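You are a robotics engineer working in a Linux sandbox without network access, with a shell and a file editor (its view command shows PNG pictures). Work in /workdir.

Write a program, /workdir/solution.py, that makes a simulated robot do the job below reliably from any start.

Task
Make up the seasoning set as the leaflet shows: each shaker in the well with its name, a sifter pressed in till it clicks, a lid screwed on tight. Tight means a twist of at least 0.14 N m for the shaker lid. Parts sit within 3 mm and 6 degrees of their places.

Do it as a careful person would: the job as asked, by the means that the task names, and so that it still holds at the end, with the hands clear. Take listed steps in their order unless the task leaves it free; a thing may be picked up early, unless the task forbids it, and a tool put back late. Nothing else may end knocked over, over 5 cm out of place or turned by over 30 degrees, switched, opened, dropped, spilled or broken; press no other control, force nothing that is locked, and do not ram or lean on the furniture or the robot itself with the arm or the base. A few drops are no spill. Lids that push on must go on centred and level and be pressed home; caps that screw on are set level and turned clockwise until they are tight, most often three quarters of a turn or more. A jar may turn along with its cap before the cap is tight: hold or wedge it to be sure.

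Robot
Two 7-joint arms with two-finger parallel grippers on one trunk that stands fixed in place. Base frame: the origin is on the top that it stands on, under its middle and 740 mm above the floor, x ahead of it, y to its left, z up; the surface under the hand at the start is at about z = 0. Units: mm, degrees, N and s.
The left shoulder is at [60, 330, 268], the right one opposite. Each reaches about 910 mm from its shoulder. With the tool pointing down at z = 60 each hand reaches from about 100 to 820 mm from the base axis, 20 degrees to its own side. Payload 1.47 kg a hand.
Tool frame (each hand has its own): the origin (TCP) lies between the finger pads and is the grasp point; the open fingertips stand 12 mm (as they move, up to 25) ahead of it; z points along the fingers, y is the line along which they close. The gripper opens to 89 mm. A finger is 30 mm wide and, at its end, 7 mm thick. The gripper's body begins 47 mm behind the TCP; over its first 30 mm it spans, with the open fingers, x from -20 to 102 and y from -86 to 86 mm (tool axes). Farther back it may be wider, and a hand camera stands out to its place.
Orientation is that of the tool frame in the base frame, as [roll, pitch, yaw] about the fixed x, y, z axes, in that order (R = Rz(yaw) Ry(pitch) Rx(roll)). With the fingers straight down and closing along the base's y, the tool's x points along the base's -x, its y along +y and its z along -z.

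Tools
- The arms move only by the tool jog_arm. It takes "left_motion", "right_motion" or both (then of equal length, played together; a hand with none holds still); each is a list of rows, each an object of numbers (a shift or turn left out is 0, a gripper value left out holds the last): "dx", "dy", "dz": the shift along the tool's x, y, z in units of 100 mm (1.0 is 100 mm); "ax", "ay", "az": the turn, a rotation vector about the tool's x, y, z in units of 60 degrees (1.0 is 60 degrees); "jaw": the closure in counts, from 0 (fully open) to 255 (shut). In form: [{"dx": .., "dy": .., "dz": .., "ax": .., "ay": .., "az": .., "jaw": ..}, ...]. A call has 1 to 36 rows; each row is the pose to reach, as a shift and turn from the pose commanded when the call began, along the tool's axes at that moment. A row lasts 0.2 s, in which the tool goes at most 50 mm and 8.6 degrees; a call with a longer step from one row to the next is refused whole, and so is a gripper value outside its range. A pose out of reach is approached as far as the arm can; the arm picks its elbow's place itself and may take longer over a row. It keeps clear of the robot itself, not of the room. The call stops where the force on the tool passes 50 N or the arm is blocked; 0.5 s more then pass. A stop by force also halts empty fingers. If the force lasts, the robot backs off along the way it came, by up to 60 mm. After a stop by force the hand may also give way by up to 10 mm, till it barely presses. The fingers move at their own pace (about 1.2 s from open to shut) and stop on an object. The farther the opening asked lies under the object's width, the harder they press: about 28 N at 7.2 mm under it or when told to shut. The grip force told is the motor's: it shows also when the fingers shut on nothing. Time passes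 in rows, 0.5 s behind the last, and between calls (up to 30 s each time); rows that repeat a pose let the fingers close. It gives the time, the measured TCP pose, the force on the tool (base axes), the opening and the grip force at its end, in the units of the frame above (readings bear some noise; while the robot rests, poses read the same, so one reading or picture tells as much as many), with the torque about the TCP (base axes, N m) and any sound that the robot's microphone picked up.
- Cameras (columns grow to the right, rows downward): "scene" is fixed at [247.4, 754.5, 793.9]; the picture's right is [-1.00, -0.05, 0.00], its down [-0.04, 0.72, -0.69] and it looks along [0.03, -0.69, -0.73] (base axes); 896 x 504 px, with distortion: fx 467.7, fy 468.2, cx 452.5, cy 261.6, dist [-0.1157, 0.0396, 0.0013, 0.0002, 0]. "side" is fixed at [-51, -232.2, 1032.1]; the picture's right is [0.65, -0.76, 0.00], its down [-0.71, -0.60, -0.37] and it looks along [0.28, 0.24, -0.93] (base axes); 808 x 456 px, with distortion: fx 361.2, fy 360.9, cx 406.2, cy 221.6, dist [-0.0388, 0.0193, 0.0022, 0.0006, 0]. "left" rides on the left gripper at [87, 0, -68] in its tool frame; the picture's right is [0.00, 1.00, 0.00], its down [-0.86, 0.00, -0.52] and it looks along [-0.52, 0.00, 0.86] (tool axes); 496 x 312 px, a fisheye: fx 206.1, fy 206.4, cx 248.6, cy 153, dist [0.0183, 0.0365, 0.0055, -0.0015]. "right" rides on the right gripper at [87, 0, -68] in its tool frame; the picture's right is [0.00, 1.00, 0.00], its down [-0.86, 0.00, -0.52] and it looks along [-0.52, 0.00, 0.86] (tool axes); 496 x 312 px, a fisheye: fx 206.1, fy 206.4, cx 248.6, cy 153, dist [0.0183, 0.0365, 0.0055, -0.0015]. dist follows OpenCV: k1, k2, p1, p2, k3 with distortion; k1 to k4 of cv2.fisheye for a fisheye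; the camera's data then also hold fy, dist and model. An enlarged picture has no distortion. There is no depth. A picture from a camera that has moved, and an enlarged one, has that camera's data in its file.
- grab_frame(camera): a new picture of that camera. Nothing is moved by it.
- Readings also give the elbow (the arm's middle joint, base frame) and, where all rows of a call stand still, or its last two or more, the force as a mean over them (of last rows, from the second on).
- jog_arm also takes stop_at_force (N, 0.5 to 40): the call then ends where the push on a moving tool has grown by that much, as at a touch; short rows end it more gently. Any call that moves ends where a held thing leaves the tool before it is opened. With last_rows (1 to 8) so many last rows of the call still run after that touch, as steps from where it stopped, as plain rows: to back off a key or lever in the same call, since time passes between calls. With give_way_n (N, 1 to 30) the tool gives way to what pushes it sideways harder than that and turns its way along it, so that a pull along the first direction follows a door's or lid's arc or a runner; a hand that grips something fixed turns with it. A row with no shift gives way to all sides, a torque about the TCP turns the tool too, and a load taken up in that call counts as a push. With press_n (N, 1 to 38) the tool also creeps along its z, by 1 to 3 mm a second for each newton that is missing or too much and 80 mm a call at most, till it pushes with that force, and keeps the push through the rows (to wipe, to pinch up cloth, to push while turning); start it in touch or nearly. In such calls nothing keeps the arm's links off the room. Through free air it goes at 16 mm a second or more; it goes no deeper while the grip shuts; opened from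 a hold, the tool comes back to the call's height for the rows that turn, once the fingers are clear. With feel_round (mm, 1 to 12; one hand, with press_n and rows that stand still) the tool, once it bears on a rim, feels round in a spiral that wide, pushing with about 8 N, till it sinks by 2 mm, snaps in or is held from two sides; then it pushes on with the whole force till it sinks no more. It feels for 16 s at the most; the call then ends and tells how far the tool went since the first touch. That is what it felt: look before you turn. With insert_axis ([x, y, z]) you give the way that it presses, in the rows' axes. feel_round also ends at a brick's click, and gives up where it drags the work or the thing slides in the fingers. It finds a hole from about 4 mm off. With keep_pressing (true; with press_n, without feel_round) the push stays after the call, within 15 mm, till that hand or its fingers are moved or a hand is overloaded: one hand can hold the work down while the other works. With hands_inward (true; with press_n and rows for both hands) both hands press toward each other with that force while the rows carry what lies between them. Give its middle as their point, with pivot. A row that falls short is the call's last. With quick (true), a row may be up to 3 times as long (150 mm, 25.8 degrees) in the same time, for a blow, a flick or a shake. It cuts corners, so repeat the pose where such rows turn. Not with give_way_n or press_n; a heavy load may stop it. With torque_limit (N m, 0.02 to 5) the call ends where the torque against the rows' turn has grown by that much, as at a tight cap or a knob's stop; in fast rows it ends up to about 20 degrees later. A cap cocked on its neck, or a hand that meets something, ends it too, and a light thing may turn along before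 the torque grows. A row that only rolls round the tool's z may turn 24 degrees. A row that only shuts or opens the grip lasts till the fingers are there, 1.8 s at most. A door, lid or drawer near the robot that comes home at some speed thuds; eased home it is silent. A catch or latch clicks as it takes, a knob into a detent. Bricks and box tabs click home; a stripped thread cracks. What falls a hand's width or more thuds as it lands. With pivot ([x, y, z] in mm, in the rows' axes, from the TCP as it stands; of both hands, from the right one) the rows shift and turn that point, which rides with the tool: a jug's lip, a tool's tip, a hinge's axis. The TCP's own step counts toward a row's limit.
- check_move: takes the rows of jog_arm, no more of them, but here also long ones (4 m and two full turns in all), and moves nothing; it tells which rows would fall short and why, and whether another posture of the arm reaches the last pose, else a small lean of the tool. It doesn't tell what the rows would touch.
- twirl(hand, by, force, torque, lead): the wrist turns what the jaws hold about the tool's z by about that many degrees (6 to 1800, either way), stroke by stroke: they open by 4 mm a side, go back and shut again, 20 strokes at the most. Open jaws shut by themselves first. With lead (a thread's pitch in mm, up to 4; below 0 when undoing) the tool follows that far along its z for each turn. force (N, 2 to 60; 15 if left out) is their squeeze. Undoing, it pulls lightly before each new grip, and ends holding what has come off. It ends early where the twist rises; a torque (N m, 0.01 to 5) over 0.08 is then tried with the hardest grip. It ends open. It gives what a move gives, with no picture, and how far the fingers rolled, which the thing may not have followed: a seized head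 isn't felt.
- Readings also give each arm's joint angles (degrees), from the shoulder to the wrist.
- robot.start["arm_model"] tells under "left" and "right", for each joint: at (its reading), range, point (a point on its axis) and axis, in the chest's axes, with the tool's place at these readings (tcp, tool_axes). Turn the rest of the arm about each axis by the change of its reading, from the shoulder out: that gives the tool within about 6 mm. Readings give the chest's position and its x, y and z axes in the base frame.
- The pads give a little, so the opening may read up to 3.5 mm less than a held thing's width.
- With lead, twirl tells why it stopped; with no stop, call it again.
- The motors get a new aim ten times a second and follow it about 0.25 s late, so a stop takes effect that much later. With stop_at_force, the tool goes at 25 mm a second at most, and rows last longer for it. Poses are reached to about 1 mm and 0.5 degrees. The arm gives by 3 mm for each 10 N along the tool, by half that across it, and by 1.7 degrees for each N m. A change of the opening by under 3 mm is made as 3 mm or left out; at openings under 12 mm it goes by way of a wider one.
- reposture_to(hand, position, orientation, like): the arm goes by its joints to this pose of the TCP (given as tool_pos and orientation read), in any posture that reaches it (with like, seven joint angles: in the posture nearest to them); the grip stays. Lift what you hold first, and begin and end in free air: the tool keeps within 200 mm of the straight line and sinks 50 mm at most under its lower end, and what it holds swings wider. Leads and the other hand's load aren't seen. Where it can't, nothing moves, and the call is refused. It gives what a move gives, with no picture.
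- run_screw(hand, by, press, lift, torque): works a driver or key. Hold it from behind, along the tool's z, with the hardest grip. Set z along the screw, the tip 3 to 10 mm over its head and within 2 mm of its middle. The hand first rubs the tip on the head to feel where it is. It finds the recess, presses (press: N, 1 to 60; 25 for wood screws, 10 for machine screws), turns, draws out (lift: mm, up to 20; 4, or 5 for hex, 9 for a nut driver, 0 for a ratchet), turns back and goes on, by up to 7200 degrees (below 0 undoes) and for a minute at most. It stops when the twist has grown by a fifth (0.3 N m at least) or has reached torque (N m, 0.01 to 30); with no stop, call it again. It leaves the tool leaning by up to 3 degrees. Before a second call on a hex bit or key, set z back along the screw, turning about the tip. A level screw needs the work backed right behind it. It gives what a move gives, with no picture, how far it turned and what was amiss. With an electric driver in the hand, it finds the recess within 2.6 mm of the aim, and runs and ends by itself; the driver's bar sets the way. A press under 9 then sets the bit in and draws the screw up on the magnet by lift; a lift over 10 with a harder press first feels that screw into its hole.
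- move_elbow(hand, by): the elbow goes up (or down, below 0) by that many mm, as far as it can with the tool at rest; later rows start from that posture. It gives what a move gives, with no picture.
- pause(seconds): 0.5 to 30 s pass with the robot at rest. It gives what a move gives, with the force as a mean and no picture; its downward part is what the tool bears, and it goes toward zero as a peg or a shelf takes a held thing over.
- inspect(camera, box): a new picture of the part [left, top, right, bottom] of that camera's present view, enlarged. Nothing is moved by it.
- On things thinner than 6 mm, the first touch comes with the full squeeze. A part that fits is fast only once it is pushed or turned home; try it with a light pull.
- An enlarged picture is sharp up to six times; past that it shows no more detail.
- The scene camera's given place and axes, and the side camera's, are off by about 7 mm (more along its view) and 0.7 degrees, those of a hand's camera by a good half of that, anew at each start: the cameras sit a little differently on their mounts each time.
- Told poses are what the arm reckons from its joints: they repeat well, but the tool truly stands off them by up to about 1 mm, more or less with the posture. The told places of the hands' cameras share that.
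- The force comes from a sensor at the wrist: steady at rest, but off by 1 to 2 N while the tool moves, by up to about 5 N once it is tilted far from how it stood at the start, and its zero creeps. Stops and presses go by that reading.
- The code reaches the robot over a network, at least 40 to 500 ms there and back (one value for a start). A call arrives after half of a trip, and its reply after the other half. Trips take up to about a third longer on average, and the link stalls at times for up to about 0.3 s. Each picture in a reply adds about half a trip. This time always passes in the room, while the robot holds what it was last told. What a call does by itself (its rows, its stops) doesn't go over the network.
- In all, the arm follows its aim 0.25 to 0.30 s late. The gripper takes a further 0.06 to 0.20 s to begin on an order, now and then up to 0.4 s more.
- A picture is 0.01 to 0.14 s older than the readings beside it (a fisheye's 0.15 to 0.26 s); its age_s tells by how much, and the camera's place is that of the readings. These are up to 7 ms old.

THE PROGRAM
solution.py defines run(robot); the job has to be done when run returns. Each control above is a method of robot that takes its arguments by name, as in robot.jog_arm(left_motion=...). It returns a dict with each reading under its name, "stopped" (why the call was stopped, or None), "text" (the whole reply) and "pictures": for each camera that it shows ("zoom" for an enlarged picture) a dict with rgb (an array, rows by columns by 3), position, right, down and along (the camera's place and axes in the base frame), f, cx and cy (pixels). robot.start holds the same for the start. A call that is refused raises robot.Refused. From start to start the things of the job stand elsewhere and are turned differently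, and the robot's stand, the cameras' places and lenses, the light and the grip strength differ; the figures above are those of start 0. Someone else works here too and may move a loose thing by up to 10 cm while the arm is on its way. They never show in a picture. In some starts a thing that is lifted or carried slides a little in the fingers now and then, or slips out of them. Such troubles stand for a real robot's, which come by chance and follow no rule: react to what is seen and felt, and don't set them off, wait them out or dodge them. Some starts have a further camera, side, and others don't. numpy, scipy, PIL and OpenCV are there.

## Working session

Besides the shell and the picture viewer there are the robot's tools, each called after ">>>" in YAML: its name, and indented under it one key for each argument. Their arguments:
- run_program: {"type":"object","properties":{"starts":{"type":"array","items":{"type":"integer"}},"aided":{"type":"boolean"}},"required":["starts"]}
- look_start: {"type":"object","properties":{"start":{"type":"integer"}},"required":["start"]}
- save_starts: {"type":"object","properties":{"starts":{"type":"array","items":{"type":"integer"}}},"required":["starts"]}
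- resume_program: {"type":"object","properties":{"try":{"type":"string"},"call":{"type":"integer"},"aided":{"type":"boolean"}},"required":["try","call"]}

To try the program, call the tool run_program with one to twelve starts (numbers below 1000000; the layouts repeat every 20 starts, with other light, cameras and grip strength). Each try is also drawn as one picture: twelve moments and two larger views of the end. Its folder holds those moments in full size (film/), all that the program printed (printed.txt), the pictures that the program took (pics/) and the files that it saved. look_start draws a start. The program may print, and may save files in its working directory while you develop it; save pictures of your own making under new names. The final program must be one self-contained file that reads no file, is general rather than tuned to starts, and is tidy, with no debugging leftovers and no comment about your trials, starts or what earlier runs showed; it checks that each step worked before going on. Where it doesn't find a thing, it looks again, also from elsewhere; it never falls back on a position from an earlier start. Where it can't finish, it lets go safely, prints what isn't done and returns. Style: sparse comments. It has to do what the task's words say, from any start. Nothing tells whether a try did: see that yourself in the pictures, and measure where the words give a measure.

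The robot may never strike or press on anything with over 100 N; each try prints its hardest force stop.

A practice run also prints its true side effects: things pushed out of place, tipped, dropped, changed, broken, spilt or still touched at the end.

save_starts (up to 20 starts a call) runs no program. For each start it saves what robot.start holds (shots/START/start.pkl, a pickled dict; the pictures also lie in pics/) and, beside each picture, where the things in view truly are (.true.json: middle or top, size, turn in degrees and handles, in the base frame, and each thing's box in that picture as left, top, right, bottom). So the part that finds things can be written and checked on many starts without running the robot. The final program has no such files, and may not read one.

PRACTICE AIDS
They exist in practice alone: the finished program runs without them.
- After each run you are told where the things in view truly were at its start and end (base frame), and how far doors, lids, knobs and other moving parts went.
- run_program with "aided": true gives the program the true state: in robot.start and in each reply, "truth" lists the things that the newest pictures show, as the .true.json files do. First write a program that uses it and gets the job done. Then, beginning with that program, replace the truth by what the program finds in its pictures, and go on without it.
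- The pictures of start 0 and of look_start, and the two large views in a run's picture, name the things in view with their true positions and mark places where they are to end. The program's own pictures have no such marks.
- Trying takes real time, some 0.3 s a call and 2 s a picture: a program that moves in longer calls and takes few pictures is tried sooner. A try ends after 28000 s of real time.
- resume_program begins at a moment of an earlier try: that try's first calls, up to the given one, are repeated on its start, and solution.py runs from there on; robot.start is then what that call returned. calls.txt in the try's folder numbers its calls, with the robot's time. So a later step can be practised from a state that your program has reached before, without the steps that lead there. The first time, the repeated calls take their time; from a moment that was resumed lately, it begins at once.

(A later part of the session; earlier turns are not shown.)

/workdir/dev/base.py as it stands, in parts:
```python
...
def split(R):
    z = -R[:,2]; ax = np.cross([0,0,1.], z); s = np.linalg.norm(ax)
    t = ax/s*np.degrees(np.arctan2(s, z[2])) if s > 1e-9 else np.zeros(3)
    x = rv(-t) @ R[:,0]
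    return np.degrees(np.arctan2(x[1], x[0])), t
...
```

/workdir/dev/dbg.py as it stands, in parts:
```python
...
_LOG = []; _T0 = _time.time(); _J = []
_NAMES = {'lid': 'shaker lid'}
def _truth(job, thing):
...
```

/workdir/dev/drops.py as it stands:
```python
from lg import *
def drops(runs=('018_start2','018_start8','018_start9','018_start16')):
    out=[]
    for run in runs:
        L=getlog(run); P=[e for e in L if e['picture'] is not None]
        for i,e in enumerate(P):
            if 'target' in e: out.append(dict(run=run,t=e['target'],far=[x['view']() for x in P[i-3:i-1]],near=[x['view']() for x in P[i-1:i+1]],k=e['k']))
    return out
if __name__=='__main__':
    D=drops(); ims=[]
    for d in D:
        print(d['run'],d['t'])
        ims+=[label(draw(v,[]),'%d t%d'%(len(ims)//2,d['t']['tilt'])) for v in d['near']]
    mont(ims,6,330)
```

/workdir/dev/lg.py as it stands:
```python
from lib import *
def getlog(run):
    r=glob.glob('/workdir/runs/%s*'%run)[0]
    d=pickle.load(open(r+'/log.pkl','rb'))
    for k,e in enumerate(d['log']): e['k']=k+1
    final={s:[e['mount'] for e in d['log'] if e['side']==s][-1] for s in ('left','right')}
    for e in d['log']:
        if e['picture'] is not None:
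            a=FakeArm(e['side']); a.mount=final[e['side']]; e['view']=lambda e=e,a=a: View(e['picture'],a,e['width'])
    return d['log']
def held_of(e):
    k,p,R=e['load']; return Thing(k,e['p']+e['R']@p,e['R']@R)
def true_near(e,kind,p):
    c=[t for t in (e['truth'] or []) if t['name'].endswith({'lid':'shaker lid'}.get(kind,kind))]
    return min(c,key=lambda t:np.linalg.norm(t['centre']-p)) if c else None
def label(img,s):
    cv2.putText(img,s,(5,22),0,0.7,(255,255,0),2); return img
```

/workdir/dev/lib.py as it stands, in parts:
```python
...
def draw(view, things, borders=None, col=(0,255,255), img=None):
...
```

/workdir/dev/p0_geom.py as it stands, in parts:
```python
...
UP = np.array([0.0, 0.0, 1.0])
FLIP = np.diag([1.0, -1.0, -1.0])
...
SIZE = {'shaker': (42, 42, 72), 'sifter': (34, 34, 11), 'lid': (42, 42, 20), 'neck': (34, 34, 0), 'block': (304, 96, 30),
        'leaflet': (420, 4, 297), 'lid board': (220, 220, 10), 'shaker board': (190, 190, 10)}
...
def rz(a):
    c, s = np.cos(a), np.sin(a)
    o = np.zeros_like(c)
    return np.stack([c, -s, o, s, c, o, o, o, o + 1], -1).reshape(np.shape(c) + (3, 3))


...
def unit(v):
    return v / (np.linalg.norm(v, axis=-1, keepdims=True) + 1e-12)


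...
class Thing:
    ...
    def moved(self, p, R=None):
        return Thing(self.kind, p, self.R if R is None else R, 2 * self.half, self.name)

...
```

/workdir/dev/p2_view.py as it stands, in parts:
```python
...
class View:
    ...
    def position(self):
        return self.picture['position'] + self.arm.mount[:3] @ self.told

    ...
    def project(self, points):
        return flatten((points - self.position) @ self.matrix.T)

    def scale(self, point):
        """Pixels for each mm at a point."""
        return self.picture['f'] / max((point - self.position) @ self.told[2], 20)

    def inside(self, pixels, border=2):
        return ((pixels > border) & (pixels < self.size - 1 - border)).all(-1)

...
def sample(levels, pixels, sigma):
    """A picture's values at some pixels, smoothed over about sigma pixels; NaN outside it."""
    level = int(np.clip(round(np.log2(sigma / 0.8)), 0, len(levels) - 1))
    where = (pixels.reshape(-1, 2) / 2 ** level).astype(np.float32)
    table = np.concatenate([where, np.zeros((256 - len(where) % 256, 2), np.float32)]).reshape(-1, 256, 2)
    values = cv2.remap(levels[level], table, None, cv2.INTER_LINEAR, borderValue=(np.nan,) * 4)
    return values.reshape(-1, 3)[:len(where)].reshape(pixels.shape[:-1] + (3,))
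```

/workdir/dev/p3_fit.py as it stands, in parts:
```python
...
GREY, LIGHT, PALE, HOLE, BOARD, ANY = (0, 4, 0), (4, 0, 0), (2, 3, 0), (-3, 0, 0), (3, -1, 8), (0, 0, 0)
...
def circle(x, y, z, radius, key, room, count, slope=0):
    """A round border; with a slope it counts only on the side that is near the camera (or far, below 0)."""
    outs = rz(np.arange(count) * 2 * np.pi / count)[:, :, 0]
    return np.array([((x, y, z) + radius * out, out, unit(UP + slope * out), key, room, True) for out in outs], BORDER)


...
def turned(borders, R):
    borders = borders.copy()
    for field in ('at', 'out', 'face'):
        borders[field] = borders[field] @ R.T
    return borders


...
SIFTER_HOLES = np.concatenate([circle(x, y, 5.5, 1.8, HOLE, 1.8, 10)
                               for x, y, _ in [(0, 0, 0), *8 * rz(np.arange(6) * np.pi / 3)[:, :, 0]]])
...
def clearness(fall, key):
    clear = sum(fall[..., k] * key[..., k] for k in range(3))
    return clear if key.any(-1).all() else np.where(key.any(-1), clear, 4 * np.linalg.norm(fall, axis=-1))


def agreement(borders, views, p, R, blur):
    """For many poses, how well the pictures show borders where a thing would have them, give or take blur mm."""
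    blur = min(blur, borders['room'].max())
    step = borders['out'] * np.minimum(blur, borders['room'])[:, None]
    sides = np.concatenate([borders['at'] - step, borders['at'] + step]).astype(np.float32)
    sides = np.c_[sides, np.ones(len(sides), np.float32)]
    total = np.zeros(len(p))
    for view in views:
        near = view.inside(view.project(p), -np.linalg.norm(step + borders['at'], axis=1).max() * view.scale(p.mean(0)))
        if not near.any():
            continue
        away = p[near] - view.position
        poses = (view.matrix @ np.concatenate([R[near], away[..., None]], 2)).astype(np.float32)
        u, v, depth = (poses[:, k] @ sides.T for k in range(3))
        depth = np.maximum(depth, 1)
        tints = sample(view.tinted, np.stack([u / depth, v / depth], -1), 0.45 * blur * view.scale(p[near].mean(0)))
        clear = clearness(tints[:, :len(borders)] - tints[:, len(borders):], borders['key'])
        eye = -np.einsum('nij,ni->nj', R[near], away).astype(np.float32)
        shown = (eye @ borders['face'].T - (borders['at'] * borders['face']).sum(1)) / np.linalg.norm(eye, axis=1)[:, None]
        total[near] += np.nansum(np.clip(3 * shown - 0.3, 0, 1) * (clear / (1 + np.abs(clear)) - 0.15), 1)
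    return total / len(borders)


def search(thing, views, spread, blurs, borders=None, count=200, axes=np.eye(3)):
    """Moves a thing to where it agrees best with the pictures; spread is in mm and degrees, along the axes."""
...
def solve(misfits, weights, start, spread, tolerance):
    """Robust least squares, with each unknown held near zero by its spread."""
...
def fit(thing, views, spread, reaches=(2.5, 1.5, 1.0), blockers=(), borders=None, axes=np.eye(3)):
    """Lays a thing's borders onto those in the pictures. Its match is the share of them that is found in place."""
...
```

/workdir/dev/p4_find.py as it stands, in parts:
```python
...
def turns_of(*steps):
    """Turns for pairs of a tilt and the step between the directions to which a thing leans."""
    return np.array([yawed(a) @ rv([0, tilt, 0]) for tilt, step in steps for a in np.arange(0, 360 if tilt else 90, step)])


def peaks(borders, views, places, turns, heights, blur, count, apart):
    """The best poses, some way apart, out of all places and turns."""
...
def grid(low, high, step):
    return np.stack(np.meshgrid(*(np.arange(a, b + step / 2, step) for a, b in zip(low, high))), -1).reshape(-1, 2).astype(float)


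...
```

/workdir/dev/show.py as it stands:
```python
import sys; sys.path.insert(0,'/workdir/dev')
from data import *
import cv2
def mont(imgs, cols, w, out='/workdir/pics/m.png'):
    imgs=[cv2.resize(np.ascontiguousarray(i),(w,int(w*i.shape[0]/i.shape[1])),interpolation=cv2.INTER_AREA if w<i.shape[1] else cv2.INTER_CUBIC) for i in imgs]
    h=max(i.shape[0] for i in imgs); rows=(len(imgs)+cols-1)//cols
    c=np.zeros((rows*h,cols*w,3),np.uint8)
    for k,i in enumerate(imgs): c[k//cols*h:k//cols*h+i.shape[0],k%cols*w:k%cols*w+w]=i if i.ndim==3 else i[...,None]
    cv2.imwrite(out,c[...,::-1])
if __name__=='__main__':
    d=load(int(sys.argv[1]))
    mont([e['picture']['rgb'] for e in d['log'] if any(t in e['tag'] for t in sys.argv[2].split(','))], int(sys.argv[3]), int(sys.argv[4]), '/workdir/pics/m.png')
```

View /workdir/pics/m.png

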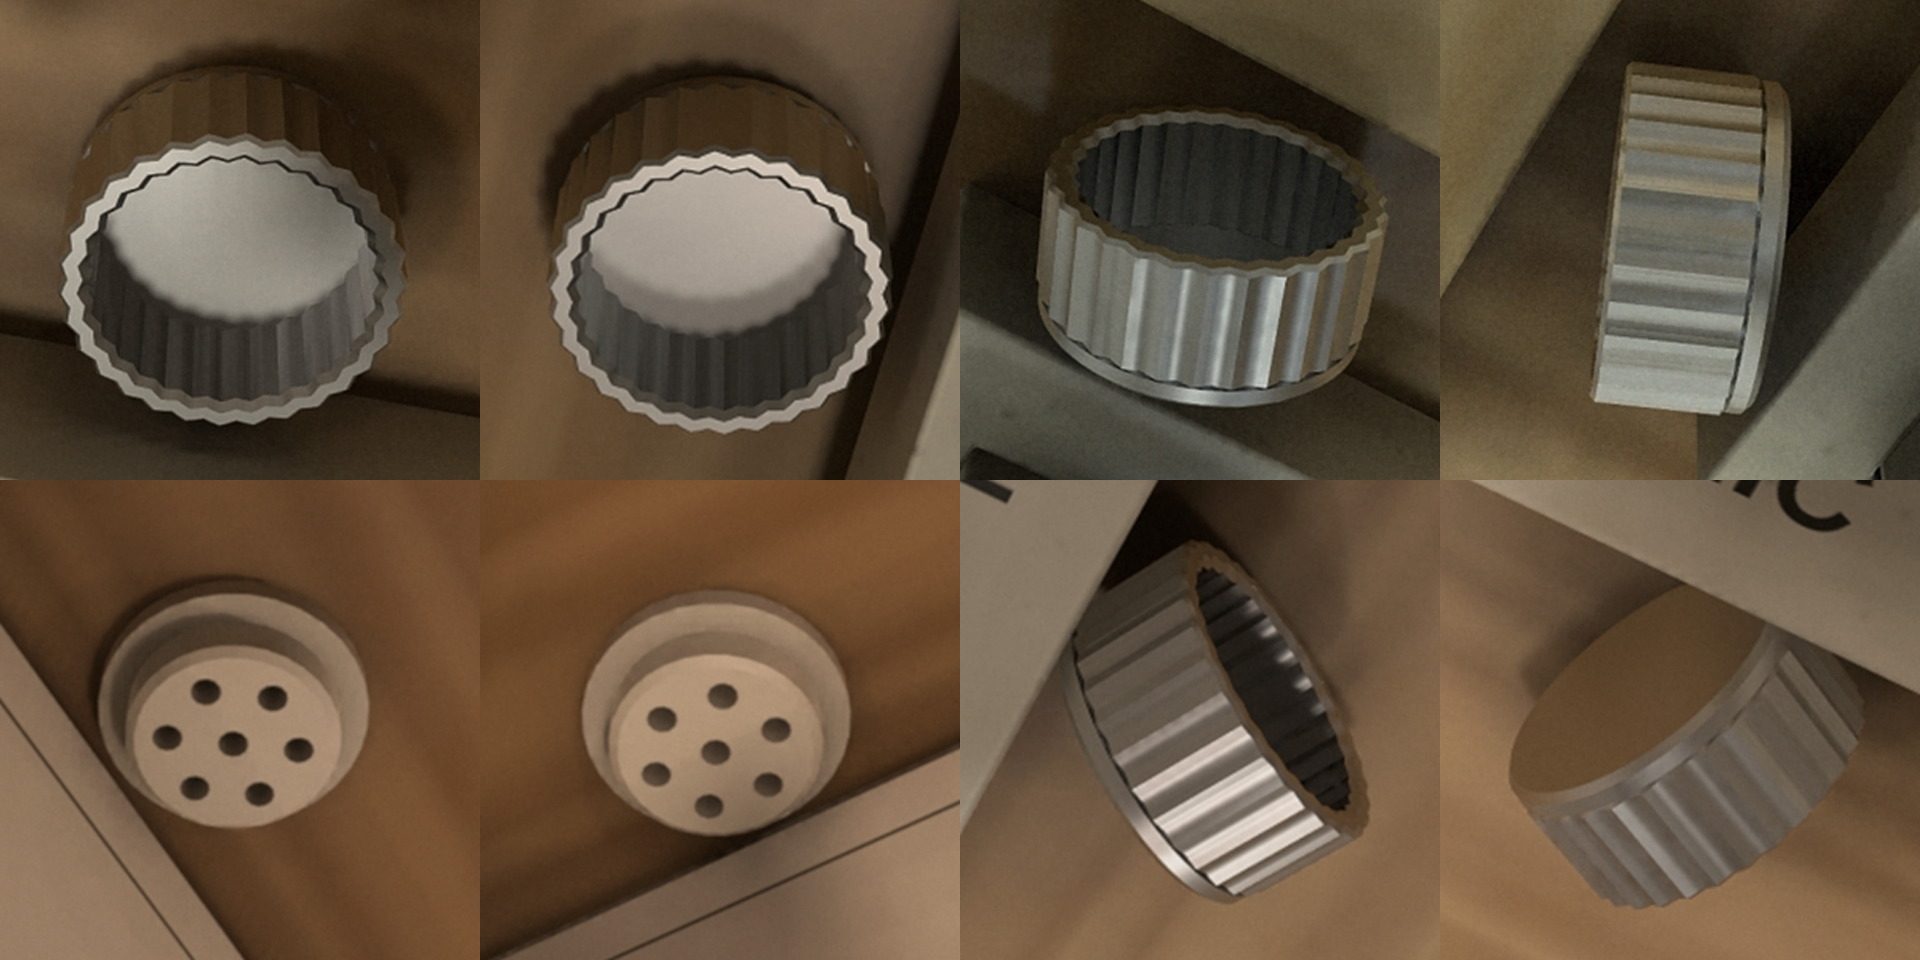

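```bash
cd /workdir/dev && cat > stray.py <<'E'
from drops import *
import lib
def under(b):
    b=b.copy(); b['face']*=(1,1,-1); return b
def hoop(z,radius,end,room,count):
    b=circle(0,0,z,radius,ANY,room,count); b['face']=b['out']; b['out']=end*UP; return b
LOW=turned(SIFTER_HOLES,FLIP)
TUMBLED={'lid':np.concatenate([circle(0,0,10,19.65,ANY,4,36),hoop(9.6,20.2,1,4,36),hoop(-10,20.7,-1,4,36),under(circle(0,0,-10,20.7,ANY,3,36)),under(circle(0,0,-10,18.3,ANY,2,36))]),
 'sifter':np.concatenate([circle(0,0,5.5,16.4,ANY,4,36),hoop(1.5,16.87,-1,2,24),under(circle(0,0,1.5,16.8,ANY,3,36)),under(circle(0,0,-5.5,12.6,ANY,2,24)),SIFTER_HOLES,LOW])}
def agreement(borders, views, p, R, blur):
    blur = min(blur, borders['room'].max())
    step = borders['out'] * np.minimum(blur, borders['room'])[:, None]
    sides = np.concatenate([borders['at'] - step, borders['at'] + step]).astype(np.float32)
    sides = np.c_[sides, np.ones(len(sides), np.float32)]
    total = np.zeros(len(p))
    for view in views:
        near = view.inside(view.project(p), -np.linalg.norm(step + borders['at'], axis=1).max() * view.scale(p.mean(0)))
        if not near.any():
            continue
        away = p[near] - view.position
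        poses = (view.matrix @ np.concatenate([R[near], away[..., None]], 2)).astype(np.float32)
        u, v, depth = (poses[:, k] @ sides.T for k in range(3))
        depth = np.maximum(depth, 1)
        tints = sample(view.tinted, np.stack([u / depth, v / depth], -1), 0.45 * blur * view.scale(p[near].mean(0)))
        fall = tints[:, :len(borders)] - tints[:, len(borders):]
        if SMOOTH: fall = cv2.blur(fall, (SMOOTH, 1))
        clear = clearness(fall*GAIN, borders['key'])
        eye = -np.einsum('nij,ni->nj', R[near], away).astype(np.float32)
        shown = (eye @ borders['face'].T - (borders['at'] * borders['face']).sum(1)) / np.linalg.norm(eye, axis=1)[:, None]
        total[near] += np.nansum(np.clip(3 * shown - 0.3, 0, 1) * (clear / (1 + np.abs(clear)) - 0.15), 1)
    return total / len(borders)
SMOOTH=0; GAIN=np.ones(3,np.float32)
lib.agreement=agreement
def normals(runs=('017_start0','017_start3','017_start14','018_start2','018_start8','018_start9','018_start16')):
    out=[]
    for run in runs:
        L=getlog(run); P=[e for e in L if e['picture'] is not None and 'examine' in e['where']]; n=0
        for a,b in zip(P[::2],P[1::2]):
            v=b['view'](); c=v.position+np.linalg.solve(v.matrix,[*(v.size/2),1])*1; d=unit(c-v.position); c=v.position+d*(v.position[2]-15)/-d[2]
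            t=min(b['truth'],key=lambda t:np.linalg.norm(t['centre']-c))
            if t['name'] in('sifter','shaker lid') and np.linalg.norm(t['centre']-c)<25 and not any(o['run']==run and np.linalg.norm(np.subtract(o['t']['centre'],t['centre']))<20 for o in out):
                out.append(dict(run=run,t=t,near=[a['view'](),v],k=b['k']))
    return out
def rest_height(kind,R):
    h=np.array(SIZE[kind])/2; return h[2]*np.abs(R[...,2,2])+h[0]*np.hypot(R[...,0,2],R[...,1,2])
def find_strays(kind,views,places,floors,count,turns,blur=2.5):
    B=TUMBLED[kind]; broad=B[B['room']>=2]
    turns=np.concatenate([turns]*len(floors)); heights=rest_height(kind,turns)+np.repeat(floors,len(turns)//len(floors))
    out=[]
    for p,R in [s for half in (turns[:,2,2]>0.05,np.abs(turns[:,2,2])<=0.05,turns[:,2,2]<-0.05) if half.any() for s in peaks(broad,views,places,turns[half],heights[half],blur,count,6)]:
        t=search(Thing(kind,p,R),views,(2,2,3,8,8,8),(3,2.5,2,1.5,1.2),broad,150)
        if kind=='sifter':
            Rs=t.R@rz(np.radians(np.arange(0,60,3.0))); t=t.moved(t.p,Rs[agreement(B,views,np.tile(t.p,(len(Rs),1)),Rs,1.8).argmax()])
        t=search(t,views,(1,1,1,3,3,3),(1.8,1.2,0.8),B,120)
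        out.append(fit(t,views,(3,3,3,8,8,8),(1.5,1),borders=B))
    return sorted(out,key=lambda t:-t.match)
if __name__=='__main__':
    SMOOTH=int(sys.argv[1]); rng=np.random.default_rng(0); ims=[]
    for i,d in enumerate(drops()+(normals() if len(sys.argv)>2 else [])):
        kind=d['t']['name'].split()[-1]; c=np.array(d['t']['centre']); t0=time.time()
        o=c[:2]+rng.uniform(-6,6,2)
        turns=turns_of((0,90),(25,45),(50,30),(90,15),(130,30),(155,45),(180,360)) if kind=='lid' else turns_of((0,90),(25,45),(50,30),(130,30),(155,45),(180,360))
        F=find_strays(kind,d['near'],grid(o-15,o+15,3),(0,10,30) if c[2]>28 else (0,10),2,turns)
        print(i,kind,d['t']['tilt'],' '.join('[%s e%.0f t%.0f s%.2f m%.2f]'%('OK' if np.linalg.norm(t.p-c)<4 and abs(t.tilt-d['t']['tilt'])<8 else '--',np.linalg.norm(t.p-c),t.tilt,t.score,t.match) for t in F[:5]),'%.1fs'%(time.time()-t0),flush=True)
        if i<13: ims+=[label(draw(v,F[:1],TUMBLED[kind]),str(i)) for v in d['near']]
    mont(ims,6,330)
E
python3 stray.py 0; python3 stray.py 3
```

```text
0 sifter 0 [OK e1 t1 s0.46 m0.90] [-- e7 t179 s0.15 m0.42] [-- e8 t46 s0.24 m0.42] [-- e9 t125 s0.11 m0.29] 0.6s
1 lid 180 [OK e2 t180 s0.47 m0.80] [OK e2 t180 s0.46 m0.78] [-- e2 t5 s0.28 m0.69] [-- e10 t124 s0.27 m0.45] [-- e15 t115 s0.27 m0.43] 1.1s
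2 lid 180 [-- e3 t2 s0.32 m0.76] [OK e1 t178 s0.52 m0.73] [OK e1 t178 s0.52 m0.72] [-- e3 t1 s0.32 m0.70] [-- e23 t97 s0.26 m0.53] 1.0s
3 lid 131 [-- e8 t148 s0.28 m0.49] [-- e23 t29 s0.17 m0.49] [-- e41 t92 s0.16 m0.43] [-- e14 t152 s0.23 m0.43] [-- e15 t28 s0.15 m0.42] 1.1s
4 sifter 0 [OK e2 t1 s0.44 m0.85] [-- e11 t155 s0.13 m0.31] [-- e13 t23 s0.08 m0.27] [-- e11 t119 s0.07 m0.26] 0.5s
5 lid 180 [OK e2 t179 s0.51 m0.79] [-- e2 t7 s0.33 m0.64] [-- e9 t36 s0.18 m0.49] [-- e8 t141 s0.31 m0.47] [-- e8 t138 s0.34 m0.46] 0.8s
6 lid 180 [OK e2 t180 s0.41 m0.81] [OK e2 t180 s0.35 m0.79] [-- e3 t6 s0.25 m0.72] [-- e3 t6 s0.26 m0.70] [-- e18 t108 s0.23 m0.50] 0.8s
7 lid 90 [OK e1 t90 s0.36 m0.89] [OK e1 t90 s0.36 m0.89] [-- e3 t150 s0.32 m0.56] [-- e3 t31 s0.22 m0.54] [-- e3 t31 s0.22 m0.53] 1.0s
8 sifter 30 [OK e1 t29 s0.42 m0.83] [OK e1 t29 s0.41 m0.83] [-- e6 t156 s0.13 m0.39] [-- e5 t172 s0.11 m0.33] 0.5s
9 lid 0 [OK e2 t4 s0.17 m0.70] [-- e2 t179 s0.19 m0.54] [-- e16 t100 s0.14 m0.44] [-- e20 t70 s0.12 m0.42] [-- e21 t113 s0.18 m0.42] 1.4s
10 lid 0 [OK e3 t4 s0.18 m0.69] [-- e2 t176 s0.16 m0.51] [-- e3 t176 s0.16 m0.46] [-- e14 t33 s0.08 m0.38] [-- e20 t88 s0.13 m0.36] 1.3s
11 sifter 180 [OK e1 t180 s0.59 m0.89] [OK e1 t180 s0.59 m0.89] [-- e6 t4 s0.11 m0.38] [-- e6 t3 s0.11 m0.38] 0.6s
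12 lid 90 [OK e2 t91 s0.23 m0.64] [OK e2 t90 s0.20 m0.53] [-- e8 t31 s0.14 m0.48] [-- e7 t148 s0.23 m0.45] [-- e8 t153 s0.23 m0.44] 1.1s
0 sifter 0 [OK e1 t1 s0.46 m0.90] [-- e8 t51 s0.29 m0.45] [-- e7 t179 s0.15 m0.42] [-- e9 t126 s0.13 m0.27] 0.7s
1 lid 180 [OK e2 t180 s0.46 m0.78] [OK e2 t180 s0.45 m0.77] [-- e2 t5 s0.28 m0.70] [-- e15 t115 s0.27 m0.44] [-- e10 t126 s0.26 m0.41] 1.0s
2 lid 180 [-- e3 t1 s0.32 m0.75] [OK e1 t178 s0.53 m0.73] [OK e1 t179 s0.52 m0.72] [-- e2 t2 s0.31 m0.72] [-- e24 t96 s0.24 m0.49] 1.1s
3 lid 131 [-- e7 t152 s0.25 m0.50] [-- e16 t153 s0.22 m0.47] [-- e21 t28 s0.17 m0.46] [-- e15 t28 s0.15 m0.44] [-- e38 t91 s0.17 m0.43] 1.5s
4 sifter 0 [OK e2 t1 s0.45 m0.85] [-- e7 t45 s0.19 m0.41] [-- e12 t127 s0.07 m0.25] [-- e6 t162 s0.09 m0.25] 0.7s
5 lid 180 [OK e2 t179 s0.52 m0.78] [-- e2 t6 s0.33 m0.70] [OK e2 t177 s0.49 m0.69] [-- e11 t129 s0.30 m0.49] [-- e9 t127 s0.27 m0.48] 0.9s
6 lid 180 [OK e2 t180 s0.40 m0.81] [OK e2 t180 s0.40 m0.80] [-- e3 t6 s0.25 m0.67] [-- e2 t5 s0.25 m0.66] [-- e18 t107 s0.21 m0.47] 0.9s
7 lid 90 [OK e1 t90 s0.35 m0.88] [OK e1 t90 s0.35 m0.87] [-- e5 t172 s0.29 m0.54] [-- e3 t30 s0.21 m0.54] [-- e3 t31 s0.22 m0.53] 1.0s
8 sifter 30 [OK e1 t29 s0.44 m0.83] [OK e1 t29 s0.26 m0.78] [-- e6 t157 s0.13 m0.38] [-- e6 t170 s0.12 m0.32] 0.5s
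9 lid 0 [OK e2 t3 s0.18 m0.70] [-- e1 t180 s0.17 m0.50] [-- e10 t121 s0.18 m0.41] [-- e22 t95 s0.20 m0.40] [-- e19 t68 s0.13 m0.38] 1.3s
10 lid 0 [OK e3 t4 s0.18 m0.70] [-- e2 t175 s0.16 m0.47] [-- e13 t32 s0.09 m0.38] [-- e20 t89 s0.13 m0.35] [-- e10 t148 s0.11 m0.31] 1.5s
11 sifter 180 [OK e1 t180 s0.59 m0.89] [OK e1 t180 s0.59 m0.89] [-- e6 t3 s0.11 m0.39] [-- e6 t4 s0.09 m0.38] 0.6s
12 lid 90 [OK e2 t91 s0.22 m0.65] [OK e2 t90 s0.20 m0.53] [-- e4 t46 s0.13 m0.42] [-- e4 t135 s0.19 m0.40] [-- e2 t35 s0.13 m0.40] 1.0s
```

```bash
cd /workdir/dev; wc -l *.py; cat build.sh
```

```text
    65 base.py
    12 calls.py
    47 collect.py
     3 data.py
    76 dbg.py
    14 drops.py
    26 e1.py
    37 e_reach.py
    12 ed.py
    25 exp.py
    20 fake.py
    55 kin.py
    17 lg.py
    36 lib.py
    10 mont.py
    12 offjob.py
   184 p0_geom.py
   266 p1_arm.py
    60 p2_view.py
   205 p3_fit.py
   184 p4_find.py
   135 p5_plan.py
   429 p6_job.py
    12 show.py
    66 stray.py
     8 t1.py
    17 t2.py
     7 t_a.py
    12 t_cal.py
    21 t_find.py
    14 t_held.py
    12 t_lab.py
    12 t_lab2.py
    42 t_lid.py
    14 t_read.py
    48 t_reg.py
    35 t_reg2.py
    23 t_sh.py
    20 t_sh2.py
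    49 x_drop.py
     7 x_head.py
    12 x_release.py
  2361 total
#!/bin/bash
# build.sh [debug files...]
cd /workdir/dev
python3 - "$@" <<'P'
import sys, glob
parts=[open(f).read().strip('\n') for f in sorted(glob.glob('p[0-9]_*.py'))+sys.argv[1:]]
open('/workdir/solution.py','w').write('\n\n\n'.join(parts)+'\n')
P
python3 -m py_compile /workdir/solution.py && wc -l /workdir/solution.py
```

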